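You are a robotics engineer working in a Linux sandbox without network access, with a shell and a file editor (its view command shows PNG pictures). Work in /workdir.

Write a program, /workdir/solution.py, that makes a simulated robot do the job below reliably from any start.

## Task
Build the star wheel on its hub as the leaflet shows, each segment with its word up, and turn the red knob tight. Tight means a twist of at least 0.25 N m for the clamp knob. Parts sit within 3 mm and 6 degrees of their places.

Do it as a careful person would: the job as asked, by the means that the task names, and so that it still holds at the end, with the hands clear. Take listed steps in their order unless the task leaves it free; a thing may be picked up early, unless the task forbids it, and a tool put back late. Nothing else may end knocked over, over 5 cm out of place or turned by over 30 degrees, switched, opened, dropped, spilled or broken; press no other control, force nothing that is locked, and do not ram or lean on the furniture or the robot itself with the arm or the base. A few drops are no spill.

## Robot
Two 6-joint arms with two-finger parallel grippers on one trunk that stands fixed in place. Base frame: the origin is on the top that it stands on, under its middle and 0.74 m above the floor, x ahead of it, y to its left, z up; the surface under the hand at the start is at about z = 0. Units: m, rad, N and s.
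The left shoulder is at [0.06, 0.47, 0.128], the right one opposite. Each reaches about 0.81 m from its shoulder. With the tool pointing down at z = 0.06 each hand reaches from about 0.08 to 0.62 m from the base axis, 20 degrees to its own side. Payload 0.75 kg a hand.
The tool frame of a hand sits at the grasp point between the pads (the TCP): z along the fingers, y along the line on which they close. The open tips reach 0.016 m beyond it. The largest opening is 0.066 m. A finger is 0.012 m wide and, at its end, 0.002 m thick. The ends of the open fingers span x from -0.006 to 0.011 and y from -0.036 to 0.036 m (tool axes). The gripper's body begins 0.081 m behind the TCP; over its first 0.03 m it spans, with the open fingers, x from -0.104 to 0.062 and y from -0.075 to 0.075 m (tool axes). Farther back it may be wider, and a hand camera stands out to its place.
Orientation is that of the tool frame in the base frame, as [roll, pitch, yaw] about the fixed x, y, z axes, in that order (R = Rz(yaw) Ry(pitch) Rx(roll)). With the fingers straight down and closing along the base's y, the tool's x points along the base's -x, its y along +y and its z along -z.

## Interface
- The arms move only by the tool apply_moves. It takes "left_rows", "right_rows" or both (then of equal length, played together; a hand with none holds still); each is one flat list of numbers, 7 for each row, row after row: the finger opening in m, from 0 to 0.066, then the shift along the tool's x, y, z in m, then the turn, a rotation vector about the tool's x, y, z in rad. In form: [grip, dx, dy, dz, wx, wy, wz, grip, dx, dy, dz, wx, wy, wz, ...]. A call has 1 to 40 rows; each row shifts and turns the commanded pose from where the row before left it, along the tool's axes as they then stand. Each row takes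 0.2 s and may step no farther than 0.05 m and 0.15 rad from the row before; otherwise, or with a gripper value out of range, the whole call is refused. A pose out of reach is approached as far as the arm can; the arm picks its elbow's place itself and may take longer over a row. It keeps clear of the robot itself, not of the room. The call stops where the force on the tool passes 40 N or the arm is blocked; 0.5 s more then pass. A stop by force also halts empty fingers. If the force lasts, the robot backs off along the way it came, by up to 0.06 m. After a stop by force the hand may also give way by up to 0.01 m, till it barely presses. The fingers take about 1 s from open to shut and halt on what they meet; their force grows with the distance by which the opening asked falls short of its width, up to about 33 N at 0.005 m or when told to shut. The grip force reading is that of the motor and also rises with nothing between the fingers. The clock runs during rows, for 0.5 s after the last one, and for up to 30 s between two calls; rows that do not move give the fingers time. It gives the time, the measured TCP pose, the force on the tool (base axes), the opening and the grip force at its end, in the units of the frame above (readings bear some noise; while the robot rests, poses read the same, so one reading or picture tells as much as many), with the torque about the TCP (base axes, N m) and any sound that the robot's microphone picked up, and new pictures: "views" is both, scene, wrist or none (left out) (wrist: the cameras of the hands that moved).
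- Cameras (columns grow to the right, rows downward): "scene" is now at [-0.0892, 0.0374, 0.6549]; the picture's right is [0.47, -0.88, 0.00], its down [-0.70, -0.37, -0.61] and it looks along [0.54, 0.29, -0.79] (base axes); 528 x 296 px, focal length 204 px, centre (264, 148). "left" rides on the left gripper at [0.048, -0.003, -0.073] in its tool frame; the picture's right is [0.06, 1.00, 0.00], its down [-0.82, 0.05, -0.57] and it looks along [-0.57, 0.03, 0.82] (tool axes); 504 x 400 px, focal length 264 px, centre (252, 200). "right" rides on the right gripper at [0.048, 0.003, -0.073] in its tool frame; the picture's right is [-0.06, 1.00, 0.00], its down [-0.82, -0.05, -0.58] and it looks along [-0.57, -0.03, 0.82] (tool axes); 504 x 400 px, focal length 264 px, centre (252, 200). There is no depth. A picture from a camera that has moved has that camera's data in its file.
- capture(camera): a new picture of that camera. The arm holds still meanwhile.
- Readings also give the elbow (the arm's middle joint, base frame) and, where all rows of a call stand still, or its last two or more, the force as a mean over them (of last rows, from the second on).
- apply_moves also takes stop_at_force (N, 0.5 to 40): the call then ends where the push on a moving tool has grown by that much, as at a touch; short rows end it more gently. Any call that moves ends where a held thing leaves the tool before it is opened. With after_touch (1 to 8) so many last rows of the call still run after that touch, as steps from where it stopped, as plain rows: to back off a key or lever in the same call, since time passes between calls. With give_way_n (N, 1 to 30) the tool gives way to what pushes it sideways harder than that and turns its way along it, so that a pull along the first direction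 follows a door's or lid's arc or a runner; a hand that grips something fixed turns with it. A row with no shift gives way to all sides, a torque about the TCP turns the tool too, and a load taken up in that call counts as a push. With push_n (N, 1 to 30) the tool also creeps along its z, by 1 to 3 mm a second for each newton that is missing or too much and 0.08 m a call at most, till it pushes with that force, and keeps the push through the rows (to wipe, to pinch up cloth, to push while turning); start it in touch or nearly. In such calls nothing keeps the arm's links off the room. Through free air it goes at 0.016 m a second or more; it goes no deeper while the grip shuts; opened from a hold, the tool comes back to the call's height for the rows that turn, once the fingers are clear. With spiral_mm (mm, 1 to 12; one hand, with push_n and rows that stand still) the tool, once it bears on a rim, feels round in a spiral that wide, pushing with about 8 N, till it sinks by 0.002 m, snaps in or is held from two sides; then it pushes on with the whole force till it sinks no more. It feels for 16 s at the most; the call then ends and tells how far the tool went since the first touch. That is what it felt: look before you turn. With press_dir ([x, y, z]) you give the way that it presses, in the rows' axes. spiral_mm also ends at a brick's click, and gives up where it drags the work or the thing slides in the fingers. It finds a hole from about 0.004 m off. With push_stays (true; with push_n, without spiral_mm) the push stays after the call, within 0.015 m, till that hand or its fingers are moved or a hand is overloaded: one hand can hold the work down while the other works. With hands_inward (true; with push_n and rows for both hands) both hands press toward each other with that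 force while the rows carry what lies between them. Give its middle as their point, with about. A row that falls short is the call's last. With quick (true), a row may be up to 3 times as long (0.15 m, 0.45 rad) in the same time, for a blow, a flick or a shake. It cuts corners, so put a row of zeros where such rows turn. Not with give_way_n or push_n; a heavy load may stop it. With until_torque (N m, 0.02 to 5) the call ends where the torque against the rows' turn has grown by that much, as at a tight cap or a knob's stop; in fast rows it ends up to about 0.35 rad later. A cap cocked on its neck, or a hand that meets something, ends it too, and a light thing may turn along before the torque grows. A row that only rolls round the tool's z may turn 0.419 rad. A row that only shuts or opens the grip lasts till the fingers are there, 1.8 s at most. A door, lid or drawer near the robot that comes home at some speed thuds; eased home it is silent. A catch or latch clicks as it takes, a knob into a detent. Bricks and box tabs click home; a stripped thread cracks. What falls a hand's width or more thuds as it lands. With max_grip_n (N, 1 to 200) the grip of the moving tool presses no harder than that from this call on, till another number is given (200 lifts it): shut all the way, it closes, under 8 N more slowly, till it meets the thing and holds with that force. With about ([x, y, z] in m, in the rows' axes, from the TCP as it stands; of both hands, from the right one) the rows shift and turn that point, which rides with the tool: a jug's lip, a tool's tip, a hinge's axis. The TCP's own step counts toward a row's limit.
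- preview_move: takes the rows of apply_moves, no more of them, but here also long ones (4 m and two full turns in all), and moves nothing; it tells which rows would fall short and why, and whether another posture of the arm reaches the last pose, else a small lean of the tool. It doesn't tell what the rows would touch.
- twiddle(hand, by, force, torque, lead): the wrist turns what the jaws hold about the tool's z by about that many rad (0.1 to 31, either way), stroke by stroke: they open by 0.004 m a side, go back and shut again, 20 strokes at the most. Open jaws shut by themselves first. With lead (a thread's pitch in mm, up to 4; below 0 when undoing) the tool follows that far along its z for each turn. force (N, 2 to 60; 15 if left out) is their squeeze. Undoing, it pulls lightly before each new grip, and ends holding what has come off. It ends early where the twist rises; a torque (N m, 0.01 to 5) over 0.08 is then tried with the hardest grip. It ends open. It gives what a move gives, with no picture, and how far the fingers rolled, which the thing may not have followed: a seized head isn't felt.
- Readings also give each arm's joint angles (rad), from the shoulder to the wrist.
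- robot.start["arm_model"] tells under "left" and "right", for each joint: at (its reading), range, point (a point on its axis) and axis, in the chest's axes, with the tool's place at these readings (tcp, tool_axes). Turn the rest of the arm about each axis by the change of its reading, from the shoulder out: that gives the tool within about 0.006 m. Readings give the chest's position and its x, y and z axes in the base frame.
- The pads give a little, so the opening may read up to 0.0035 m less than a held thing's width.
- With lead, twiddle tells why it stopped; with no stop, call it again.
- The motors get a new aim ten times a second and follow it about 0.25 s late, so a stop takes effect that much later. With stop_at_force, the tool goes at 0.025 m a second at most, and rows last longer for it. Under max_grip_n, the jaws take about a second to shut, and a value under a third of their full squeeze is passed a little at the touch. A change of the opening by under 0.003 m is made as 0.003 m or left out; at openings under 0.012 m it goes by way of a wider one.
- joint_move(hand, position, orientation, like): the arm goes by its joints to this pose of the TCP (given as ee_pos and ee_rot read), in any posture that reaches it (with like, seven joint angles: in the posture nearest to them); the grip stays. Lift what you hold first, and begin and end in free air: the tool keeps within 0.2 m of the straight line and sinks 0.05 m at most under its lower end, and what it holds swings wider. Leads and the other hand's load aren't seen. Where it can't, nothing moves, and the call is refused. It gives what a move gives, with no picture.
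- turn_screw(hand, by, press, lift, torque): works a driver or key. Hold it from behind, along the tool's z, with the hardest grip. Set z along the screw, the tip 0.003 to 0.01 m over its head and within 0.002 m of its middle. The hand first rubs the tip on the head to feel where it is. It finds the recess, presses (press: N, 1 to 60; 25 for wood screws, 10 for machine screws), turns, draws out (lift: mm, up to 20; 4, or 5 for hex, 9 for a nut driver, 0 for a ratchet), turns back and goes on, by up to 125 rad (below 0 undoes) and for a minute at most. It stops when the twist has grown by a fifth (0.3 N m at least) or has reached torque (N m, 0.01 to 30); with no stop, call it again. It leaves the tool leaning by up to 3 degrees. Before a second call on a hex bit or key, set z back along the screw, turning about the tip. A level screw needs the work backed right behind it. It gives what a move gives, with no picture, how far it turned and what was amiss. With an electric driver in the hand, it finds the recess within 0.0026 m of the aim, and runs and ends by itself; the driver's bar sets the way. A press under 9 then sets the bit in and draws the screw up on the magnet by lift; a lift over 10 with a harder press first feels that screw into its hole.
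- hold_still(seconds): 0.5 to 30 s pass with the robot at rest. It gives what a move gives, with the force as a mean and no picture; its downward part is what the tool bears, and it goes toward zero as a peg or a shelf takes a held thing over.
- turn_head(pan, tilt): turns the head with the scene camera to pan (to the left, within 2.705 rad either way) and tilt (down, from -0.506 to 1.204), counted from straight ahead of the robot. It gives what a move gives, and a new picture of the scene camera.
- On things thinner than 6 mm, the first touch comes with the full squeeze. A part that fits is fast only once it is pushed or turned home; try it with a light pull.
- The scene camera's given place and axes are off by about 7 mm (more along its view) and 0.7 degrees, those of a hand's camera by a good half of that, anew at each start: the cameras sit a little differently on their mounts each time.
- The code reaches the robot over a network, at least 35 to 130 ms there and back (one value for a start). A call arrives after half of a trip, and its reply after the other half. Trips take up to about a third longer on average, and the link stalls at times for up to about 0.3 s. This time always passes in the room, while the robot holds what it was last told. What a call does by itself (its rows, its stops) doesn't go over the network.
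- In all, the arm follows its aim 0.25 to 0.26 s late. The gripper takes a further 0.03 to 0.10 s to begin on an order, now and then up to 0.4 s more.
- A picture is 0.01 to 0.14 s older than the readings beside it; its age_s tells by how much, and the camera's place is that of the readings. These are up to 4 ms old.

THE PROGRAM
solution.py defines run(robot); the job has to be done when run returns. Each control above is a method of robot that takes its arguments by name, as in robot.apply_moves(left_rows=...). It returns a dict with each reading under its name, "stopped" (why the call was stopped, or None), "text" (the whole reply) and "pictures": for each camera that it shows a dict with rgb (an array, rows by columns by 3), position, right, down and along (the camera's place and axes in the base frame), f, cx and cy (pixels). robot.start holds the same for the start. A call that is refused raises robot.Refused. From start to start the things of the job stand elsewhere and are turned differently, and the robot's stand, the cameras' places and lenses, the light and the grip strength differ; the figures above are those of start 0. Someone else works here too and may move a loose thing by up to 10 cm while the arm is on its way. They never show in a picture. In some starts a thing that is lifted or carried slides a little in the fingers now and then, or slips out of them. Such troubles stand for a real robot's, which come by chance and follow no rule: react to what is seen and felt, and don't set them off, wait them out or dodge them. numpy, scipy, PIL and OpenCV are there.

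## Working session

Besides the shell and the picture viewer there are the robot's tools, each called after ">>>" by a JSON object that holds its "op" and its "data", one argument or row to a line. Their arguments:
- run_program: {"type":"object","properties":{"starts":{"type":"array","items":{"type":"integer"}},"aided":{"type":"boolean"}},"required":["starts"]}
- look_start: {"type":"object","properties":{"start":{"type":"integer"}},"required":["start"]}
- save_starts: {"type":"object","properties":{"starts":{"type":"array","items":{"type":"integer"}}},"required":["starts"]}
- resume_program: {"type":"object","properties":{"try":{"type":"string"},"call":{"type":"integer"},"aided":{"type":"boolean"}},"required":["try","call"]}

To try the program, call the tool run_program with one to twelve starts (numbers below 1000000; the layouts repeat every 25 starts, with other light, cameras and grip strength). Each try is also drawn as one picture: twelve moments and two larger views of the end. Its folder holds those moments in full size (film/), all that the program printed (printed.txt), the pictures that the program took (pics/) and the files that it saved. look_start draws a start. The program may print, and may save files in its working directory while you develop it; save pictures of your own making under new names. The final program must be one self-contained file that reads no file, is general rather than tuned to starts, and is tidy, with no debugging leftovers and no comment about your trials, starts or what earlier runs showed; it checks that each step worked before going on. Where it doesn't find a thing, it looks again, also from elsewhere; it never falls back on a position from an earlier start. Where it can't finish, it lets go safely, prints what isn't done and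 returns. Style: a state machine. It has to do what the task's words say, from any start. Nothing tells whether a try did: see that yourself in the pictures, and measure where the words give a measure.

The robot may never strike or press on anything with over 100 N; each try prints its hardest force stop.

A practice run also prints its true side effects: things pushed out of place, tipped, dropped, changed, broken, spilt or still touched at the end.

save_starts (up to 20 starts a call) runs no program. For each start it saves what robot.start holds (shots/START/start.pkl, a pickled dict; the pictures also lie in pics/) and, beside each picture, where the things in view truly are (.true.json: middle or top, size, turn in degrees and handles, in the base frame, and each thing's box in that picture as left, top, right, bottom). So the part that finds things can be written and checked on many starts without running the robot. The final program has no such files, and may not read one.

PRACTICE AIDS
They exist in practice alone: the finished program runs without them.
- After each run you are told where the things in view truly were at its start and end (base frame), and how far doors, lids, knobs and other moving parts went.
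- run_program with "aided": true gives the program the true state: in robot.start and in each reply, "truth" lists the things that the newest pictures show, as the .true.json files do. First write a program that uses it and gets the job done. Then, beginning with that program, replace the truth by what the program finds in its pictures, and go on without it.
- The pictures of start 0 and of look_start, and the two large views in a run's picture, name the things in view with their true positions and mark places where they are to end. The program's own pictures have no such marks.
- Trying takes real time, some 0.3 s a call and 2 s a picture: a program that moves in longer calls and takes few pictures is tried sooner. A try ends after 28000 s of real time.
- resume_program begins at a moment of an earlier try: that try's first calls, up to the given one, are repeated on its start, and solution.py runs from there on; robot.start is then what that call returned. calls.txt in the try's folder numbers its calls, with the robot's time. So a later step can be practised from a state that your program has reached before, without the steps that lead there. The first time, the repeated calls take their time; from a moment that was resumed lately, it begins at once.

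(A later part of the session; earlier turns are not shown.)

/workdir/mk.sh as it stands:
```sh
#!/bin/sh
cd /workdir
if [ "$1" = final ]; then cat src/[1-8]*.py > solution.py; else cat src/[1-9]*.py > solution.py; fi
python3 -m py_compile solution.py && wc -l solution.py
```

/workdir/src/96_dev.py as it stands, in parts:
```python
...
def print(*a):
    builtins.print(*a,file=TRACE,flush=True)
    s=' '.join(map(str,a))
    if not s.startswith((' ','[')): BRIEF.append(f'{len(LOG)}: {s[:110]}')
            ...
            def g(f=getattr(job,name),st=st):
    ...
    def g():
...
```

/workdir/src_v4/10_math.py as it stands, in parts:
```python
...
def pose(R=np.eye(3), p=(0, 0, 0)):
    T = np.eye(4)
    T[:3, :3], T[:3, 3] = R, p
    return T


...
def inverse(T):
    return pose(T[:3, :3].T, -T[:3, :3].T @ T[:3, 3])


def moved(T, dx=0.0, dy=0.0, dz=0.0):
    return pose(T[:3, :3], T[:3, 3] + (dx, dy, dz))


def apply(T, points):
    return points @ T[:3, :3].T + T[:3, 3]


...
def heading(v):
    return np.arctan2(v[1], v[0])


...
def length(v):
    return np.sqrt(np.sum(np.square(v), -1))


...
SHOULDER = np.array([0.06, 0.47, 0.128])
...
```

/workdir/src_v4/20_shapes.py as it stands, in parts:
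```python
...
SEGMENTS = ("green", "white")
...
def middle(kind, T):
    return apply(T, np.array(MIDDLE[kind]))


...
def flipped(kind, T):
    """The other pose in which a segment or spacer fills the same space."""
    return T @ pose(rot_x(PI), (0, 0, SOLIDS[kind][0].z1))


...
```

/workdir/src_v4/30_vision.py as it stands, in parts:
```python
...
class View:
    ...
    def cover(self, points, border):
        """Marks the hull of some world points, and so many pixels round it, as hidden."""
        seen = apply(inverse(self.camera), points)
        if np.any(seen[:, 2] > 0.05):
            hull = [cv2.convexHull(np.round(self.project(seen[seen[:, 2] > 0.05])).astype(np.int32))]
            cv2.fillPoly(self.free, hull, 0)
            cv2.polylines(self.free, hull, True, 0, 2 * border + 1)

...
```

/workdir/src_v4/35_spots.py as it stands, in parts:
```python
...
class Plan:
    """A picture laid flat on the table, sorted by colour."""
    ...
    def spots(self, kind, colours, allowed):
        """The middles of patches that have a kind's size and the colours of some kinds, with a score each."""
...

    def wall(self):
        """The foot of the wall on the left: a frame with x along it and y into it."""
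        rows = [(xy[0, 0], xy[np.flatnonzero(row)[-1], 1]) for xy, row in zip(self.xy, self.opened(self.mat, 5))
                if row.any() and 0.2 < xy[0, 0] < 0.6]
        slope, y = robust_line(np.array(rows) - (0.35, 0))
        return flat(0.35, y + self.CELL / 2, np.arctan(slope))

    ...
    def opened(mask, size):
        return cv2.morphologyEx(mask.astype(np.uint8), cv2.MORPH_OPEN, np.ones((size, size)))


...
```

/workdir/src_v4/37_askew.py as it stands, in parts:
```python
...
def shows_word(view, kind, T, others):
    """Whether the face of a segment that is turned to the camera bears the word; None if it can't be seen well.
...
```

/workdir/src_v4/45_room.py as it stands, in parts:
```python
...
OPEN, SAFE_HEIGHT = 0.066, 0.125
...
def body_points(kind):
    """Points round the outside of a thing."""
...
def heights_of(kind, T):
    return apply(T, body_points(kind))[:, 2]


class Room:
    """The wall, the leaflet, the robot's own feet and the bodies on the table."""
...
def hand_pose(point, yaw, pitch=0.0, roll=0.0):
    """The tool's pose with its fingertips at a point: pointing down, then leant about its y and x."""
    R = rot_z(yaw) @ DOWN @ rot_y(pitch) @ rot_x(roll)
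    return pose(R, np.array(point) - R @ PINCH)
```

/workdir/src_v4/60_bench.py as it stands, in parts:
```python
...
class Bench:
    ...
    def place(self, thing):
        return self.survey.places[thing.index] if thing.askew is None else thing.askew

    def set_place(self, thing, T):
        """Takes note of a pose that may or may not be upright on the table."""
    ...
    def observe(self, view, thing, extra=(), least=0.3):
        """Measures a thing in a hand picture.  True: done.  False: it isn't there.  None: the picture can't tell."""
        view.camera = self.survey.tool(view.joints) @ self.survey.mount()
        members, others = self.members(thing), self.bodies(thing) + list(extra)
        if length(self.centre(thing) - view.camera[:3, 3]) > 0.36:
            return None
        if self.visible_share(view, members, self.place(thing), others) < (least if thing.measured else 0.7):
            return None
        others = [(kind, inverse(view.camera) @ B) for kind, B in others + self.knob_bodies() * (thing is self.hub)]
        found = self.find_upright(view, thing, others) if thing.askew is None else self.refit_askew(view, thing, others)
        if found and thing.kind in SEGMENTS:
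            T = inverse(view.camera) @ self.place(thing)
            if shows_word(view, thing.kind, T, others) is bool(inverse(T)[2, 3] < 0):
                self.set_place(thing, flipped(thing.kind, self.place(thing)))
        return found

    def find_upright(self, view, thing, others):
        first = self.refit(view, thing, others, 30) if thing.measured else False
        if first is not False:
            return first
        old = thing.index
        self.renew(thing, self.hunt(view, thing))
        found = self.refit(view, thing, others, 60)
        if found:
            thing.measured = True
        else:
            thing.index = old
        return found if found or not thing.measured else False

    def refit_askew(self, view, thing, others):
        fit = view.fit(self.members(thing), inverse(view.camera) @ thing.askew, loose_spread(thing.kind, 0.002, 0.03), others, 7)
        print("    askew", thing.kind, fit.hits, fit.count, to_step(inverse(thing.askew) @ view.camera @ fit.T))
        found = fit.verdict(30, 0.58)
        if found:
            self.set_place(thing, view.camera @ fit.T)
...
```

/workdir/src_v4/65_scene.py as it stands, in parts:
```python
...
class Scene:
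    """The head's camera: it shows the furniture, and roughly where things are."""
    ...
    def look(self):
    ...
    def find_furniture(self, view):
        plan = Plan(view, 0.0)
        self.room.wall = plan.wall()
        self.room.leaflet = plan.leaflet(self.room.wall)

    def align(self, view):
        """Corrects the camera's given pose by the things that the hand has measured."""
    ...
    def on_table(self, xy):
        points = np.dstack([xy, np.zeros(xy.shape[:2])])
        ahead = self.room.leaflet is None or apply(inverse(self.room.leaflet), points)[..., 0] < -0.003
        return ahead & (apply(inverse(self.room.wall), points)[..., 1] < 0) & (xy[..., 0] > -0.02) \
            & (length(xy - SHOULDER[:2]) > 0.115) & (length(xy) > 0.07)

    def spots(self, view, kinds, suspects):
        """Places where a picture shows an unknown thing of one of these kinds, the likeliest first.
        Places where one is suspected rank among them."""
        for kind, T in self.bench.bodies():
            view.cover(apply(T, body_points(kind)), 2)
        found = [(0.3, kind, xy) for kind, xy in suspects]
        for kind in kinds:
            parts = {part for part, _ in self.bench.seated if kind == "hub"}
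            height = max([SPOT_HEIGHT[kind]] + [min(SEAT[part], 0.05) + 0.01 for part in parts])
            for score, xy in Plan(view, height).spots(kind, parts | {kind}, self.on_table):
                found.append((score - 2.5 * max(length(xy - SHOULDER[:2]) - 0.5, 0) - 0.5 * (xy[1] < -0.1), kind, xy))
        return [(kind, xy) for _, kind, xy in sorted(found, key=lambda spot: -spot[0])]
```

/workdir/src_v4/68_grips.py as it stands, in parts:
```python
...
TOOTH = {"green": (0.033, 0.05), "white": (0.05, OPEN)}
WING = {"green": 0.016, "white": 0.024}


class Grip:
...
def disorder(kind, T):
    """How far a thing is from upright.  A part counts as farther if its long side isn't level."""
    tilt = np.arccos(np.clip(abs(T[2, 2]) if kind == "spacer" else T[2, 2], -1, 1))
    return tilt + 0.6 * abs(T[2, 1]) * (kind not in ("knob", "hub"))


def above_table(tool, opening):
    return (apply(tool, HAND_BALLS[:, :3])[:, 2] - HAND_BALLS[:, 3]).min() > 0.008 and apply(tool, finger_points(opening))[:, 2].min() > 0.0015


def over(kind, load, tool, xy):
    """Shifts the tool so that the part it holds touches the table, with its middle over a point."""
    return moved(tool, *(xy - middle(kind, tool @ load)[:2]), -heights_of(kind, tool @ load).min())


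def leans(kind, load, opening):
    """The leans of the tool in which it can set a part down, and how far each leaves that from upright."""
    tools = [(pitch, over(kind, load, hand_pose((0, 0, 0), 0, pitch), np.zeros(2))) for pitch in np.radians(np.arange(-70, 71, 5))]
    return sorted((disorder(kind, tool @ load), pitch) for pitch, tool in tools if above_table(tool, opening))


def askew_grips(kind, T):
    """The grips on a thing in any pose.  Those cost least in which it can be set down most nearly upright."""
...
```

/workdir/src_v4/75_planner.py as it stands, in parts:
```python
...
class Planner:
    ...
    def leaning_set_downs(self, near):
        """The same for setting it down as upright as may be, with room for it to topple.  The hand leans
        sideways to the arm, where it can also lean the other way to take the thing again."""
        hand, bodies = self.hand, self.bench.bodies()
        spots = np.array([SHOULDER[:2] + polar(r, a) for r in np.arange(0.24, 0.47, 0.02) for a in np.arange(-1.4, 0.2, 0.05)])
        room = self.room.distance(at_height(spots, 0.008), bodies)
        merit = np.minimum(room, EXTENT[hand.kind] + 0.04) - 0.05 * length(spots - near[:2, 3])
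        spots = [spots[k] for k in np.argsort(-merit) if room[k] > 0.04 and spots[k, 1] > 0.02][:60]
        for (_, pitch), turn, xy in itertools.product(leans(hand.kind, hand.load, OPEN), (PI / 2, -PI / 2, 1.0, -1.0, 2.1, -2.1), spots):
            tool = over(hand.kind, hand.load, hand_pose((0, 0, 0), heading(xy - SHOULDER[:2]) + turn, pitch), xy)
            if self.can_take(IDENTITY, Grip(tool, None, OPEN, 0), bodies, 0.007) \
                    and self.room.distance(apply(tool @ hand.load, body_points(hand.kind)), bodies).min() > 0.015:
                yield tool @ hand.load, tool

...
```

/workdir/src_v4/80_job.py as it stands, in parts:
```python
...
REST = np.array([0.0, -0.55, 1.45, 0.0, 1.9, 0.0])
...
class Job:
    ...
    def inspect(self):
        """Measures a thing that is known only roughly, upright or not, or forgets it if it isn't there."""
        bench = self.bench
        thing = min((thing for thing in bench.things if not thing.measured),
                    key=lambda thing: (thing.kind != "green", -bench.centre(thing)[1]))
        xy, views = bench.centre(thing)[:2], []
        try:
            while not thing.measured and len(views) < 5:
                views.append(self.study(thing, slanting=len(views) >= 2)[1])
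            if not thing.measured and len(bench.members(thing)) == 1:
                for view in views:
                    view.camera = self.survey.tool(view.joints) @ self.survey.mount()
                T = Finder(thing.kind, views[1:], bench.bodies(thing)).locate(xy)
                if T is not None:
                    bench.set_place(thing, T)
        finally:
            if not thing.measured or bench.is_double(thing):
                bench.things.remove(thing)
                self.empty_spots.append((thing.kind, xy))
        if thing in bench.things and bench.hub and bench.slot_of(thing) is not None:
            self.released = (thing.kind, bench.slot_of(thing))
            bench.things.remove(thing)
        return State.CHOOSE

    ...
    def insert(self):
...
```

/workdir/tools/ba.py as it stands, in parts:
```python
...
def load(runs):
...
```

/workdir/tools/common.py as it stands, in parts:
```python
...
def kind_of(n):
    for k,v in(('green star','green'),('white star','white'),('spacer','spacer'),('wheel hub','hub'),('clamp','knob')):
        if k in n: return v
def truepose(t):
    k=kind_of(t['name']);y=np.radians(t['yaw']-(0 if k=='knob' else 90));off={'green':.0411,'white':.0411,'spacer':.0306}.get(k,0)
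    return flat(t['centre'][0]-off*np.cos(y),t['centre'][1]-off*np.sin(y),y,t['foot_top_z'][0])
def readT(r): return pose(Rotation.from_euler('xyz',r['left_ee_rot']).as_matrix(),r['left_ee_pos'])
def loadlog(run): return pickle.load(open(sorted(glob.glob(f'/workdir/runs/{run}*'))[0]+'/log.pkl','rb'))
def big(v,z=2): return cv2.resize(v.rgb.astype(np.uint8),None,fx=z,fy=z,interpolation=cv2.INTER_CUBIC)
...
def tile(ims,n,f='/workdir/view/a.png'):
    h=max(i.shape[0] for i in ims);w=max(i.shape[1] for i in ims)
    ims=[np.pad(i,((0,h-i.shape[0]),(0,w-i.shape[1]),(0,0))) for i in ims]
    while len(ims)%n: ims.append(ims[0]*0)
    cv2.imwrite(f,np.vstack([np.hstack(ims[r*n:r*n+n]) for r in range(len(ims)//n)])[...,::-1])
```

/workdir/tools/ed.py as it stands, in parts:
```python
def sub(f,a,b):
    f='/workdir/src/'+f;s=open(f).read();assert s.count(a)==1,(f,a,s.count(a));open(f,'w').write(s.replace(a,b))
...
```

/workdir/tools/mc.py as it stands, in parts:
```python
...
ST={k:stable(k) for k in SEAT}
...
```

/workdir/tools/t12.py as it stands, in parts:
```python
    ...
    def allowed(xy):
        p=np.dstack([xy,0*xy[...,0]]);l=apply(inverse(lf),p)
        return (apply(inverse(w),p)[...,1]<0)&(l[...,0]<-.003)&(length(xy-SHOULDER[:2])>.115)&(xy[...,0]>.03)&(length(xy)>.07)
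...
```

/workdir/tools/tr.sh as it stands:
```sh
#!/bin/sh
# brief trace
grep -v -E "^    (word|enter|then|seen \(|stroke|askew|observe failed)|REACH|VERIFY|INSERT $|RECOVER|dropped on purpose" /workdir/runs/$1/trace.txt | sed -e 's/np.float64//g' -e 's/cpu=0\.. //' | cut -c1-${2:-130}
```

```bash
cd /workdir; python3 - <<'EOF'
import sys; sys.path.insert(0,'tools')
from ed import *
sub('35_spots.py','''    def wall(self):
''','''    def odd_patches(self, allowed):
        """The middles of all patches that aren't the mat, with a low score each."""
        _, _, stats, middles = cv2.connectedComponentsWithStats(self.opened(self.valid & ~self.mat & allowed(self.xy), 3))
        return [(0.3 + 20 * min(area, 0.002), self.xy[round(row), round(column)])
                for (column, row), area in zip(middles[1:], stats[1:, cv2.CC_STAT_AREA] * self.CELL ** 2) if area > 0.0003]

    def wall(self):
''')
sub('65_scene.py','''            for score, xy in Plan(view, height).spots(kind, parts | {kind}, self.on_table):
''','''            patches = Plan(view, height).spots(kind, parts | {kind}, self.on_table)
            if kind in dict(suspects):
                patches += Plan(view, 0.0).odd_patches(self.on_table)
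            for score, xy in patches:
''')
EOF
cat > tools/t42.py <<'EOF'
"false odd patches in scene pictures at REST"
import sys; sys.path.insert(0,'tools')
from common import *
from types import SimpleNamespace as NS
ims=[]
for run in sys.argv[1:]:
    L=loadlog(run);q=None;last=None;seen=0
    for i,(n,kw,r) in enumerate(L):
        if 'left_joint angles' in r: q=np.delete(r['left_joint angles'],2)
        if n=='capture' and kw['camera']=='scene' and np.abs(q-REST).max()<0.1 and i>8:
            seen+=1
            if seen>3: continue
            allt={}
            tr=[t for t in r['truth'] if kind_of(t['name']) and t['tilt']<5]
            bodies=[(kind_of(t['name']),truepose(t)) for t in tr]
            arm=NS(q=q,robot=NS(capture=lambda camera: r));room=Room();sc=Scene(arm,NS(bodies=lambda: bodies,seated=[]),room)
            sc.find_furniture(sc.look());sc.align(sc.look());v=sc.look()
            for kind,T in bodies: v.cover(apply(T,body_points(kind)),2)
            P=Plan(v,0.0)
            o=[(round(s,2),xy.round(2).tolist()) for s,xy in P.odd_patches(sc.on_table) if xy[1]>-0.1 and s-2.5*max(length(xy-SHOULDER[:2])-.5,0)>0.3]
            print(run,i,o,[(kind_of(t['name']),t['centre'][:2]) for t in r['truth'] if kind_of(t['name']) and t['tilt']>=5])
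            im=np.dstack([P.mat*120,P.valid*80+sc.on_table(P.xy)*80,(P.valid&~P.mat&sc.on_table(P.xy))*255]).astype(np.uint8)[::-1,::-1]
            if seen==2: ims.append(im)
tile(ims,4)
EOF
python3 tools/t42.py 028_start2 028_start209 028_start221 028_start214 027_start4 027_start115 027_start101 026_start9 | sed 's/np.float64//g' | cut -c1-200
```

```text
028_start2 32 [] []
028_start2 94 [(0.34, [0.1, 0.17])] [('green', [0.095, 0.164])]
028_start2 268 [((0.33), [0.42, 0.31])] [('spacer', [0.403, 0.3])]
028_start209 31 [] []
028_start209 56 [(0.34, [0.38, 0.32])] [('green', [0.366, 0.318])]
028_start209 167 [] []
028_start221 30 [((0.31), [0.0, 0.58])] []
028_start221 49 [((0.31), [0.0, 0.58]), (0.34, [0.43, 0.26])] [('green', [0.402, 0.224])]
028_start221 241 [((0.31), [0.0, 0.58]), ((0.34), [0.29, 0.34])] [('spacer', [0.283, 0.333])]
028_start214 34 [] []
028_start214 44 [] []
028_start214 68 [(0.34, [0.32, 0.07])] [('green', [0.286, 0.066])]
027_start4 28 [] []
027_start4 90 [] []
027_start4 394 [] []
027_start115 30 [] []
027_start115 367 [] []
027_start101 37 [] []
027_start101 44 [] []
026_start9 31 [((0.31), [0.0, 0.58])] []
026_start9 175 [((0.31), [0.0, 0.58]), (0.34, [0.38, 0.39])] [('spacer', [0.368, 0.379])]
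026_start9 203 [((0.31), [0.0, 0.58]), (0.34, [0.38, 0.39])] [('spacer', [0.367, 0.377])]
```

View /workdir/view/a.png

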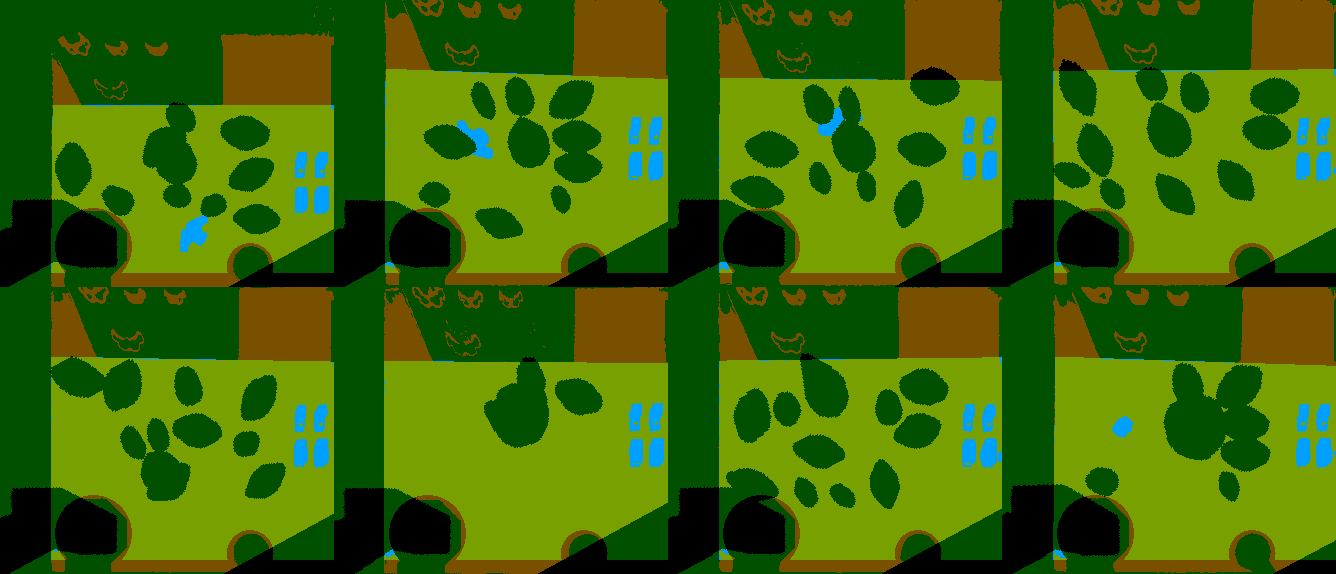

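```bash
cd /workdir; python3 - <<'EOF'
import sys; sys.path.insert(0,'tools')
from ed import *
sub('65_scene.py','''            & (length(xy - SHOULDER[:2]) > 0.115) & (length(xy) > 0.07)''','''            & (length(xy - SHOULDER[:2]) > 0.115) & (length(xy - (0, SHOULDER[1])) > 0.14) & (length(xy) > 0.07)''')
sub('68_grips.py','''WING = {"green": 0.016, "white": 0.024}
''','''WING = {"green": 0.016, "white": 0.024}
LEANS = np.radians([(pitch, 0) for pitch in range(-70, 71, 5)] + [(0, roll) for roll in (-35, -25, 25, 35)])
''')
sub('68_grips.py','''    tools = [(pitch, over(kind, load, hand_pose((0, 0, 0), 0, pitch), np.zeros(2))) for pitch in np.radians(np.arange(-70, 71, 5))]
    return sorted((disorder(kind, tool @ load), pitch) for pitch, tool in tools if above_table(tool, opening))
''','''    tools = [(lean, over(kind, load, hand_pose((0, 0, 0), 0, *lean), np.zeros(2))) for lean in LEANS]
    return sorted((disorder(kind, tool @ load) + 0.3 * abs(lean[1]), *lean) for lean, tool in tools if above_table(tool, opening))
''')
sub('75_planner.py','''        for (_, pitch), turn, xy in itertools.product(''','''        for (_, *lean), turn, xy in itertools.product(''')
sub('75_planner.py','''heading(xy - SHOULDER[:2]) + turn, pitch), xy)''','''heading(xy - SHOULDER[:2]) + turn, *lean), xy)''')
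sub('60_bench.py','''        if found and thing.kind in SEGMENTS:
            T = inverse(view.camera) @ self.place(thing)
            if shows_word(view, thing.kind, T, others) is bool(inverse(T)[2, 3] < 0):
                self.set_place(thing, flipped(thing.kind, self.place(thing)))
        return found
''','''        if found:
            self.read_word(view, thing, extra)
        return found

    def read_word(self, view, thing, extra=()):
        """Both faces of a segment have the same shape; a picture may show which of them bears the word."""
        others = [(kind, inverse(view.camera) @ B) for kind, B in self.bodies(thing) + list(extra)]
        T = inverse(view.camera) @ self.place(thing)
        if thing.kind in SEGMENTS and shows_word(view, thing.kind, T, others) is bool(inverse(T)[2, 3] < 0):
            self.set_place(thing, flipped(thing.kind, self.place(thing)))
''')
sub('80_job.py','''                    bench.set_place(thing, T)
        finally:''','''                    bench.set_place(thing, T)
                    for view in views:
                        bench.read_word(view, thing)
        finally:''')
EOF
cat > tools/t43.py <<'EOF'
from mc import *
for kind in ('green','white','spacer','knob'):
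    for R in ST[kind]:
        T=pose(R);T=moved(T,*(np.array([.35,.25])-middle(kind,T)[:2]),-heights_of(kind,T).min())
        t0=time.time();G=askew_grips(kind,T)
        if kind=='knob' and R[2,2]>-0.9 and abs(R[2,0])<0.8: continue
        print(kind,T[2,:3].round(2),len(G),f'{time.time()-t0:.1f}s',[(round(g.cost,2),round(g.width,3),np.round(leans(kind,inverse(g.tool),OPEN)[0],2).tolist()) for g in G[:2]])
EOF
python3 tools/t43.py | sed 's/np.float64//g' | cut -c1-180
```

```text
green [1. 0. 0.] 124 0.4s [((0.24), (0.037), [0.09, -0.96, 0.0]), ((0.3), (0.037), [0.09, 0.79, 0.0])]
green [0.87 0.5  0.  ] 148 0.3s [((0.74), (0.037), [0.09, -0.96, 0.0]), ((0.8), (0.037), [0.09, 0.79, 0.0])]
green [ 0.87 -0.5   0.  ] 148 0.3s [((0.74), (0.037), [0.09, -0.96, 0.0]), ((0.8), (0.037), [0.09, 0.79, 0.0])]
green [0. 0. 1.] 48 0.1s [((0.12), (0.035), [0.0, 0.0, 0.0]), ((0.12), (0.035), [0.0, 0.0, 0.0])]
green [-0.  0. -1.] 48 0.1s [((1.67), (0.036), [1.22, -1.22, 0.0]), ((1.72), (0.036), [1.22, 1.05, 0.0])]
green [-0.99  0.13  0.  ] 100 0.3s [((1.41), (0.014), [1.21, 0.0, -0.61]), ((1.41), (0.014), [1.21, 0.0, 0.61])]
green [-0.99 -0.13  0.  ] 100 0.2s [((1.41), (0.014), [1.21, 0.0, -0.61]), ((1.41), (0.014), [1.21, 0.0, 0.61])]
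white [1. 0. 0.] 124 0.3s [((0.36), (0.052), [0.09, -0.96, 0.0]), ((0.4), (0.055), [0.35, -1.05, 0.0])]
white [0.87 0.5  0.  ] 148 0.3s [((0.86), (0.052), [0.09, -0.96, 0.0]), ((0.9), (0.055), [0.35, -1.05, 0.0])]
white [ 0.87 -0.5   0.  ] 148 0.3s [((0.86), (0.052), [0.09, -0.96, 0.0]), ((0.9), (0.055), [0.35, -1.05, 0.0])]
white [0. 0. 1.] 39 0.1s [((0.12), (0.052), [0.0, 0.0, 0.0]), ((0.12), (0.052), [0.0, 0.0, 0.0])]
white [-0.  0. -1.] 39 0.1s [((1.67), (0.052), [1.22, -1.22, 0.0]), ((1.72), (0.052), [1.22, 1.05, 0.0])]
white [-1.    0.08 -0.  ] 100 0.2s [((1.38), (0.012), [1.18, 0.0, -0.61]), ((1.38), (0.012), [1.18, 0.0, 0.61])]
white [-1.   -0.08 -0.  ] 100 0.2s [((1.38), (0.012), [1.18, 0.0, -0.61]), ((1.38), (0.012), [1.18, 0.0, 0.61])]
spacer [1. 0. 0.] 48 0.1s [((0.31), (0.059), [0.0, -0.87, 0.0]), ((0.31), (0.059), [0.0, -0.87, 0.0])]
spacer [ 0.67  0.74 -0.  ] 24 0.0s [((1.42), (0.028), [1.59, 0.17, 0.0]), ((1.42), (0.028), [1.59, -0.17, 0.0])]
spacer [ 0.67 -0.74 -0.  ] 24 0.0s [((1.42), (0.028), [1.59, -0.17, 0.0]), ((1.42), (0.028), [1.59, 0.17, 0.0])]
spacer [0. 0. 1.] 48 0.1s [((0.0), (0.029), [0.0, 0.0, 0.0]), ((0.0), (0.029), [0.0, 0.0, 0.0])]
spacer [-0.  0. -1.] 48 0.1s [((0.0), (0.029), [0.0, 0.0, 0.0]), ((0.0), (0.029), [0.0, 0.0, 0.0])]
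spacer [-0.98  0.18  0.  ] 44 0.1s [((0.68), (0.062), [0.0, -1.05, 0.0]), ((0.68), (0.062), [0.0, -1.05, 0.0])]
spacer [-0.98 -0.18  0.  ] 44 0.1s [((0.68), (0.062), [0.0, -1.05, 0.0]), ((0.68), (0.062), [0.0, -1.05, 0.0])]
knob [ 0.95  0.04 -0.32] 96 0.2s [((0.31), (0.041), [0.06, -1.13, 0.0]), ((0.33), (0.041), [0.03, -1.05, 0.0])]
knob [ 0.94 -0.25 -0.24] 96 0.2s [((0.32), (0.041), [0.02, -1.13, 0.0]), ((0.32), (0.041), [0.02, -1.13, 0.0])]
knob [ 0.83 -0.48 -0.27] 48 0.1s [((0.22), (0.039), [0.01, -1.13, 0.0]), ((0.27), (0.038), [0.01, -0.96, 0.0])]
knob [-0.  0. -1.] 792 2.5s [((1.6), (0.057), [1.13, -1.13, 0.0]), ((1.6), (0.057), [1.13, -1.13, 0.0])]
knob [-0.83  0.48 -0.27] 48 0.2s [((0.22), (0.039), [0.01, -1.13, 0.0]), ((0.27), (0.039), [0.01, -0.96, 0.0])]
knob [-0.94  0.25 -0.24] 96 0.3s [((0.32), (0.041), [0.02, -1.13, 0.0]), ((0.32), (0.041), [0.02, -1.13, 0.0])]
knob [-0.95 -0.04 -0.32] 96 0.3s [((0.31), (0.041), [0.06, -1.13, 0.0]), ((0.33), (0.041), [0.03, -1.05, 0.0])]
```

```bash
cd /workdir; ./mk.sh
```

```text
2427 solution.py
```

>>> {"op": "run_program", "data": {
  "starts": [2,214,305,311],
  "aided": true
}}

```text
start 2: the program ran to its end; ended at 1148 s after 789 calls; force stops 0; side effects: none; picture: runs/029_start2/film.png
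truly, at the start (base frame, m): star wheel hub middle [0.306, 0.22, 0.046], turned -110.0 degrees; green star segment middle [0.287, 0.525, 0.007], turned -7.0 degrees; spacer block middle [0.204, 0.212, 0.014], turned -85.0 degrees; white star segment middle [0.138, -0.02, 0.006], turned 84.0 degrees; green star segment middle [0.043, 0.18, 0.007], turned -69.0 degrees; spacer block middle [0.175, 0.109, 0.014], turned -70.0 degrees; white star segment middle [0.272, -0.003, 0.006], turned -67.0 degrees; green star segment middle [0.321, 0.403, 0.007], turned -157.0 degrees; spacer block middle [0.434, 0.204, 0.014], turned -94.0 degrees; white star segment middle [0.395, 0.015, 0.006], turned -96.0 degrees; clamp knob middle [0.194, 0.389, 0.018], turned 112.0 degrees; valve island leaflet middle [0.566, -0.452, 0.133], turned -90.0 degrees; solenoid coil middle [0.296, -0.268, 0.015], turned -90.0 degrees; fittings block middle [0.332, -0.698, 0.01], turned -90.0 degrees; solenoid coil middle [0.296, -0.208, 0.015], turned -90.0 degrees; blue valve middle [0.192, -0.268, 0.013], turned -90.0 degrees
truly, at the end (base frame, m): star wheel hub middle [0.307, 0.22, 0.046], turned -105.0 degrees; green star segment middle [0.267, 0.23, 0.029], turned -104.0 degrees; white star segment middle [0.267, 0.23, 0.07], turned -104.0 degrees; green star segment middle [0.317, 0.18, 0.029], turned 15.0 degrees; white star segment middle [0.317, 0.18, 0.07], turned 15.0 degrees; white star segment middle [0.335, 0.249, 0.07], turned 135.0 degrees; clamp knob middle [0.307, 0.22, 0.094], turned 86.0 degrees; valve island leaflet middle [0.566, -0.452, 0.133], turned -90.0 degrees; solenoid coil middle [0.296, -0.268, 0.015], turned -90.0 degrees; fittings block middle [0.332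, -0.698, 0.01], turned -90.0 degrees; solenoid coil middle [0.296, -0.208, 0.015], turned -90.0 degrees; blue valve middle [0.192, -0.268, 0.013], turned -90.0 degrees; red valve middle [0.192, -0.208, 0.013], turned -90.0 degrees; solenoid coil middle [0.296, -0.148, 0.015], turned -90.0 degrees; green valve middle [0.192, -0.148, 0.013], turned -90.0 degrees
79: GRASP: lifting was stopped
100: DROP green [0.14  0.198 0.085]
102: INSERT: dropped on purpose
194: DROP spacer [0.369 0.246 0.134]
196: INSERT: dropped on purpose
283: DROP spacer [0.247 0.202 0.172]
469: INSERT: dropped on purpose
526: The white segment is no longer where it was.
545: INSERT: no free way to a place
790: The star wheel is built and its knob is tight.

start 214: the program ran to its end; ended at 947 s after 714 calls; force stops 0; side effects: none; picture: runs/029_start214/film.png
truly, at the start (base frame, m): star wheel hub middle [0.39, 0.244, 0.046], turned -98.0 degrees; green star segment middle [0.21, 0.228, 0.007], turned -135.0 degrees; spacer block middle [0.21, 0.408, 0.014], turned -175.0 degrees; white star segment middle [0.253, 0.048, 0.006], turned -136.0 degrees; green star segment middle [0.379, 0.397, 0.007], turned -174.0 degrees; spacer block middle [0.265, 0.529, 0.014], turned 93.0 degrees; white star segment middle [0.397, -0.043, 0.006], turned -99.0 degrees; green star segment middle [0.528, 0.516, 0.007], turned 22.0 degrees; spacer block middle [0.531, 0.293, 0.014], turned 97.0 degrees; white star segment middle [0.505, -0.067, 0.006], turned -90.0 degrees; clamp knob middle [0.506, 0.171, 0.018], turned 97.0 degrees; solenoid coil middle [0.396, -0.268, 0.015], turned -90.0 degrees; valve island leaflet middle [0.666, -0.452, 0.133], turned -90.0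 degrees; blue valve middle [0.292, -0.268, 0.013], turned -90.0 degrees; fittings block middle [0.432, -0.698, 0.01], turned -90.0 degrees; pressure gauge middle [0.46, -0.733, 0.039], turned -90.0 degrees
truly, at the end (base frame, m): star wheel hub middle [0.391, 0.246, 0.046], turned -96.0 degrees; green star segment middle [0.35, 0.25, 0.029], turned -96.0 degrees; white star segment middle [0.35, 0.25, 0.07], turned -96.0 degrees; green star segment middle [0.408, 0.209, 0.029], turned 24.0 degrees; white star segment middle [0.416, 0.279, 0.07], turned 144.0 degrees; white star segment middle [0.408, 0.209, 0.07], turned 24.0 degrees; clamp knob middle [0.391, 0.246, 0.094], turned 96.0 degrees; solenoid coil middle [0.396, -0.268, 0.015], turned -90.0 degrees; valve island leaflet middle [0.666, -0.452, 0.133], turned -90.0 degrees; blue valve middle [0.292, -0.268, 0.013], turned -90.0 degrees; fittings block middle [0.432, -0.698, 0.01], turned -90.0 degrees; pressure gauge middle [0.46, -0.733, 0.039], turned -90.0 degrees; solenoid coil middle [0.396, -0.208, 0.015], turned -90.0 degrees; red valve middle [0.292, -0.208, 0.013], turned -90.0 degrees; solenoid coil middle [0.396, -0.148, 0.015], turned -90.0 degrees; green valve middle [0.292, -0.148, 0.013], turned -90.0 degrees
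47: DROP green [0.379 0.271 0.155]
49: INSERT: dropped on purpose
109: GRASP: the fingers met something on their way down
363: DROP white [0.362 0.211 0.158]
365: INSERT: dropped on purpose
425: DROP white [0.428 0.09  0.077]
427: INSERT: dropped on purpose
715: The star wheel is built and its knob is tight.

start 305: the program ran to its end; ended at 1425 s after 1027 calls; force stops 0; side effects: none; picture: runs/029_start305/film.png
truly, at the start (base frame, m): star wheel hub middle [0.305, 0.245, 0.046], turned -98.0 degrees; green star segment middle [0.227, 0.48, 0.007], turned -172.0 degrees; spacer block middle [0.187, 0.26, 0.014], turned 119.0 degrees; white star segment middle [0.263, 0.084, 0.006], turned 85.0 degrees; green star segment middle [0.384, 0.397, 0.007], turned -94.0 degrees; spacer block middle [0.276, 0.361, 0.014], turned -99.0 degrees; white star segment middle [0.358, -0.015, 0.006], turned -84.0 degrees; green star segment middle [0.488, 0.491, 0.007], turned 106.0 degrees; spacer block middle [0.466, 0.121, 0.014], turned -41.0 degrees; white star segment middle [0.475, 0.0, 0.006], turned -89.0 degrees; clamp knob middle [0.513, 0.25, 0.018], turned 100.0 degrees; solenoid coil middle [0.396, -0.268, 0.015], turned -90.0 degrees; valve island leaflet middle [0.666, -0.452, 0.133], turned -90.0 degrees; blue valve middle [0.292, -0.268, 0.013], turned -90.0 degrees; fittings block middle [0.432, -0.698, 0.01], turned -90.0 degrees; pressure gauge middle [0.46, -0.733, 0.039], turned -90.0 degrees
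truly, at the end (base frame, m): star wheel hub middle [0.305, 0.244, 0.046], turned -94.0 degrees; green star segment middle [0.323, 0.207, 0.029], turned 27.0 degrees; white star segment middle [0.328, 0.278, 0.07], turned 146.0 degrees; green star segment middle [0.264, 0.247, 0.029], turned -94.0 degrees; white star segment middle [0.264, 0.247, 0.07], turned -94.0 degrees; white star segment middle [0.323, 0.207, 0.07], turned 26.0 degrees; clamp knob middle [0.305, 0.244, 0.094], turned -143.0 degrees; solenoid coil middle [0.396, -0.268, 0.015], turned -90.0 degrees; valve island leaflet middle [0.666, -0.452, 0.133], turned -90.0 degrees; blue valve middle [0.292, -0.268, 0.013], turned -90.0 degrees; fittings block middle [0.432, -0.698, 0.01], turned -90.0 degrees; pressure gauge middle [0.46, -0.733, 0.039], turned -90.0 degrees; solenoid coil middle [0.396, -0.208, 0.015], turned -90.0 degrees; red valve middle [0.292, -0.208, 0.013], turned -90.0 degrees; solenoid coil middle [0.396, -0.148, 0.015], turned -90.0 degrees; green valve middle [0.292, -0.148, 0.013], turned -90.0 degrees
36: DROP green [0.367 0.383 0.167]
38: INSERT: dropped on purpose
118: The green segment is no longer where it was.
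197: DROP green [0.284 0.327 0.153]
199: INSERT: dropped on purpose
299: DROP spacer [0.449 0.136 0.115]
813: The knob is no longer where it was.
832: DROP knob [0.39  0.211 0.134]
834: INSERT: dropped on purpose
1028: The star wheel is built and its knob is tight.

start 311: the program ran to its end; ended at 1260 s after 902 calls; force stops 0; side effects: none; picture: runs/029_start311/film.png
truly, at the start (base frame, m): star wheel hub middle [0.354, 0.191, 0.046], turned -14.0 degrees; green star segment middle [0.223, 0.47, 0.007], turned 82.0 degrees; spacer block middle [0.174, 0.268, 0.014], turned -145.0 degrees; white star segment middle [0.24, -0.02, 0.006], turned -171.0 degrees; green star segment middle [0.371, 0.395, 0.007], turned -87.0 degrees; spacer block middle [0.169, 0.109, 0.014], turned -101.0 degrees; white star segment middle [0.368, 0.0, 0.006], turned -83.0 degrees; green star segment middle [0.475, 0.44, 0.007], turned -91.0 degrees; spacer block middle [0.479, 0.327, 0.014], turned 169.0 degrees; white star segment middle [0.466, -0.024, 0.006], turned -92.0 degrees; clamp knob middle [0.478, 0.234, 0.018], turned 71.0 degrees; solenoid coil middle [0.396, -0.268, 0.015], turned -90.0 degrees; valve island leaflet middle [0.666, -0.452, 0.133], turned -90.0 degrees; blue valve middle [0.292, -0.268, 0.013], turned -90.0 degrees; fittings block middle [0.432, -0.698, 0.01], turned -90.0 degrees; solenoid coil middle [0.396, -0.208, 0.015], turned -90.0 degrees
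truly, at the end (base frame, m): star wheel hub middle [0.354, 0.189, 0.046], turned -13.0 degrees; white star segment middle [0.324, 0.217, 0.07], turned -133.0 degrees; green star segment middle [0.324, 0.217, 0.029], turned -133.0 degrees; white star segment middle [0.345, 0.149, 0.07], turned -13.0 degrees; green star segment middle [0.345, 0.149, 0.029], turned -13.0 degrees; white star segment middle [0.393, 0.201, 0.07], turned 107.0 degrees; clamp knob middle [0.354, 0.189, 0.094], turned -122.0 degrees; solenoid coil middle [0.396, -0.268, 0.015], turned -90.0 degrees; valve island leaflet middle [0.666, -0.452, 0.133], turned -90.0 degrees; blue valve middle [0.292, -0.268, 0.013], turned -90.0 degrees; fittings block middle [0.432, -0.698, 0.01], turned -90.0 degrees; solenoid coil middle [0.396, -0.208, 0.015], turned -90.0 degrees; red valve middle [0.292, -0.208, 0.013], turned -90.0 degrees; solenoid coil middle [0.396, -0.148, 0.015], turned -90.0 degrees; green valve middle [0.292, -0.148, 0.013], turned -90.0 degrees
43: DROP green [0.412 0.31  0.086]
45: INSERT: dropped on purpose
106: GRASP: lifting was stopped
174: INSERT: a move ended early: stopped in row 7 (left hand): the held thing left the tool; the commanded pose is 
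235: INSERT: a move ended early: stopped in row 3 (left hand): the held thing left the tool; the commanded pose is 
377: GRASP: lifting was stopped
651: DROP knob [0.359 0.166 0.163]
653: INSERT: dropped on purpose
687: INSPECT: no place to look from
903: The star wheel is built and its knob is tight.
```

```bash
cd /workdir; ls runs/029_start311 runs/029_start311/pics | head -20; cat > tools/audit.py <<'EOF'
"last true pose of each segment seen in an aided run, and true knob turn"
import sys; sys.path.insert(0,'tools')
from common import *
for d in sorted(sum([glob.glob(f'runs/{r}*') for r in sys.argv[1:]],[])):
    try: L=pickle.load(open(d+'/log.pkl','rb'))
    except Exception: print(d,'no log');continue
    tilts={}
    for n,kw,r in L:
        hub=[t for t in r.get('truth') or [] if kind_of(t['name'])=='hub']
        for t in r.get('truth') or []:
            k=kind_of(t['name'])
            if hub and k in('green','white','spacer') and abs(t['centre'][2]-{'green':.029,'white':.07,'spacer':.05}[k])<.0015 and length(np.subtract(t['centre'],hub[0]['centre'])[:2])<.045:
                tilts[k[0]+str(round(((t['yaw']-hub[0]['yaw'])%360)/120)%3)]=t['tilt']
    print(d[5:],' '.join(f'{k}:{v}' for k,v in sorted(tilts.items())))
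EOF
python3 tools/audit.py 027 028 029
```

```text
runs/029_start311:
calls.txt
fails.pkl
film
film.png
finds.pkl
log.pkl
pics
printed.txt
solution.py
state.pkl
trace.txt

runs/029_start311/pics:
000_left.json
000_left.png
000_right.json
000_right.png
000_scene.json
000_scene.png
027_start101 g0:0 g1:0 g2:0 s0:0 s1:0 s2:0 w0:0 w1:0 w2:0
027_start106 g0:0 g1:0 g2:0 s0:0 s1:0 s2:0 w0:0 w1:0 w2:0
027_start113 g0:0 g1:0 g2:0 s0:0 s1:0 s2:0 w0:0 w1:0 w2:0
027_start115 g0:0 g1:0 g2:0 s0:0 s1:0 s2:0 w0:0 w1:0 w2:0
027_start124 g0:0 g1:0 g2:0 s0:0 s1:0 s2:0 w0:0 w1:0 w2:0
027_start4 g0:0 g1:0 g2:0 s0:0 s1:0 s2:0 w0:0 w1:0 w2:0
028_start2 g0:0 g1:0 g2:0 s1:0 s2:0 w0:0 w1:0
028_start209 g0:0 g1:0 g2:0 s0:0 s1:0 s2:0 w0:0 w1:0 w2:0
028_start214 
028_start221 g0:0 g1:0 g2:0 s0:0 s1:0 s2:0 w0:0 w1:0 w2:0
029_start2 g0:0 g1:0 g2:0 s0:0 s1:0 s2:0 w0:0 w1:0 w2:0
029_start214 g0:0 g1:0 g2:0 s0:0 s1:0 s2:0 w0:0 w1:0 w2:0
029_start305 g0:0 g1:0 g2:0 s0:0 s1:0 s2:0 w0:0 w1:0 w2:0
029_start311 g0:0 g1:0 g2:0 s0:0 s1:0 s2:0 w0:0 w1:0 w2:0
```

```bash
cd /workdir; for s in 2 214 305 311; do echo == $s; tools/tr.sh 029_start$s 118 | grep -E "DROP|askew \[|located|^[A-Z]+:|DRAG|longer|isn't|BUG|jam" | grep -v "on purpose" | sed -e 's/ slide.*//' -e 's/fetch True//' -e 's/cpu=[0-9.]* //'; done
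```

```text
== 2
GRASP: lifting was stopped
DROP green [0.14  0.198 0.085]
DROP spacer [0.369 0.246 0.134]
    located spacer 0.92 [0.3685 0.2462 0.048 ] [-0.0749 -0.0124  0.9971]
[221] t=327 GRASP spacer askew [-0.071 -0.013  0.997  0.037] cost 0.12  w 0.0607
DROP spacer [0.247 0.202 0.172]
    located spacer 0.85 [0.1656 0.1566 0.0147] [-0.9835  0.1806  0.0074]
[308] t=444 GRASP spacer askew [-0.983 -0.184  0.001  0.045] cost 0.69  w 0.0607
DROP spacer [0.269 0.195 0.132]
    located spacer 0.85 [0.1884 0.0446 0.0153] [-0.9826  0.1859 -0.0025]
[401] t=585 GRASP spacer askew [-0.983  0.184  0.003  0.045] cost 0.69  w 0.0607
DROP white [0.241 0.141 0.083]
The white segment is no longer where it was.
INSERT: no free way to a place
[583] t=822 DRAG white askew None cost 1.10  w 0.0196
== 214
DROP green [0.379 0.271 0.155]
[108] t=149 GRASP green askew [ 0.007  0.009 -1.     0.013] cost 1.67  w 0.0496
GRASP: the fingers met something on their way down
[120] t=168 GRASP green askew [ 0.001  0.004 -1.     0.013] cost 1.80  w 0.0384
    located green 0.94 [0.3058 0.3883 0.0329] [ 1.     -0.0003 -0.0042]
[151] t=222 GRASP green askew [ 1.     0.     0.006 -0.009] cost 0.24  w 0.0371
DROP white [0.362 0.211 0.158]
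DROP white [0.428 0.09  0.077]
[488] t=611 DRAG white askew None cost 1.18  w 0.0205
== 305
DROP green [0.367 0.383 0.167]
[55] t=91 GRASP green askew [-0.005 -0.004 -1.     0.014] cost 1.67  w 0.0384
The green segment is no longer where it was.
DROP green [0.284 0.327 0.153]
DROP spacer [0.449 0.136 0.115]
    located spacer 0.87 [0.4483 0.2236 0.0144] [-0.9835 -0.1806 -0.0087]
[342] t=446 GRASP spacer askew [-0.983  0.184  0.004  0.044] cost 0.81  w 0.0606
DROP spacer [0.362 0.312 0.123]
DROP white [0.341 0.106 0.132]
DROP white [0.305 0.233 0.172]
    located white 0.25 [0.3085 0.2167 0.087 ] [-0.4011  0.0626  0.9139]
    located white 0.39 [ 0.3389 -0.2741  0.099 ] [-0.6418  0.1545  0.7511]
INSPECT: no place to look from
    located white 0.85 [0.3005 0.2216 0.0932] [ 0.2681  0.1586 -0.9502]
[651] t=860 GRASP white askew [ 0.276 -0.154  0.949  0.076] cost 0.26  w 0.0524
The knob is no longer where it was.
The knob is no longer where it was.
The knob is no longer where it was.
The knob is no longer where it was.
The knob is no longer where it was.
The knob is no longer where it was.
The knob is no longer where it was.
The knob is no longer where it was.
DROP knob [0.39  0.211 0.134]
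== 311
DROP green [0.412 0.31  0.086]
GRASP: lifting was stopped
INSERT: a move ended early: stopped in row 7 (left hand): the held thing left the tool; the commanded pose is now the 
INSERT: a move ended early: stopped in row 3 (left hand): the held thing left the tool; the commanded pose is now the 
GRASP: lifting was stopped
INSERT: a move ended early: stopped in row 1 (left hand): the held thing left the tool; the commanded pose is now the 
DROP white [0.4   0.116 0.174]
[529] t=647 GRASP white askew [-0.008 -0.001 -1.     0.012] cost 2.21  w 0.0518
[557] t=685 GRASP white askew [-0.002  0.001 -1.     0.012] cost 1.72  w 0.0054
GRASP: lifting was stopped
[579] t=718 GRASP white askew [ 0.001  0.001 -1.     0.012] cost 1.67  w 0.0533
DROP knob [0.359 0.166 0.163]
    located knob 0.38 [0.3881 0.1413 0.0858] [-0.1958 -0.973   0.122 ]
    located knob 0.28 [0.6027 0.2239 0.1107] [0.7599 0.2663 0.593 ]
INSPECT: no place to look from
    located knob 0.9 [0.3848 0.1426 0.0922] [ 0.0102 -0.0113  0.9999]
[711] t=953 GRASP knob askew [0.013 0.027 1.    0.075] cost 0.02  w 0.0397
```

```bash
cd /workdir; grep -n "knob is no longer" -B4 -A2 runs/029_start305/trace.txt | cut -c1-120 | head -44
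```

```text
239-[678] t=919 cpu=3.8 INSERT 
240-    seen (np.float64(0.06472539656992393), 1)
241-[707] t=921 cpu=0.7 VERIFY 
242-    observe failed 22 714 knob True
243:The knob is no longer where it was.
244-[709] t=929 cpu=0.3 REACH 
245-[716] t=933 cpu=0.1 SEARCH H k
246-[719] t=939 cpu=0.3 INSPECT H K
247-    observe failed 23 728 knob True
248:The knob is no longer where it was.
249-[723] t=946 cpu=0.3 REACH 
250-[730] t=950 cpu=0.1 SEARCH H k
251-[733] t=954 cpu=0.2 INSPECT H K
252-    observe failed 24 740 knob True
253:The knob is no longer where it was.
254-[735] t=964 cpu=0.3 REACH 
255-[742] t=968 cpu=0.1 SEARCH H k
256-[745] t=980 cpu=0.4 INSPECT H K
257-    observe failed 25 756 knob True
258:The knob is no longer where it was.
259-[751] t=990 cpu=0.3 REACH 
260-[758] t=995 cpu=0.1 SEARCH H k
261-[761] t=1001 cpu=0.3 INSPECT H K
262-    observe failed 26 770 knob True
263:The knob is no longer where it was.
264-[765] t=1008 cpu=0.3 REACH 
265-[772] t=1012 cpu=0.1 SEARCH H k
266-[775] t=1016 cpu=0.3 INSPECT H K
267-    observe failed 27 782 knob True
268:The knob is no longer where it was.
269-[777] t=1026 cpu=0.3 REACH 
270-[784] t=1031 cpu=0.1 SEARCH H k
271-[787] t=1042 cpu=0.6 INSPECT H K
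272-    observe failed 28 798 knob True
273:The knob is no longer where it was.
274-[793] t=1053 cpu=0.4 REACH 
275-[800] t=1057 cpu=0.1 SEARCH H k
276-[803] t=1064 cpu=0.4 INSPECT H K
277-    observe failed 29 812 knob True
278:The knob is no longer where it was.
279-[807] t=1071 cpu=0.3 REACH 
280-[814] t=1075 cpu=0.1 SEARCH H k
```

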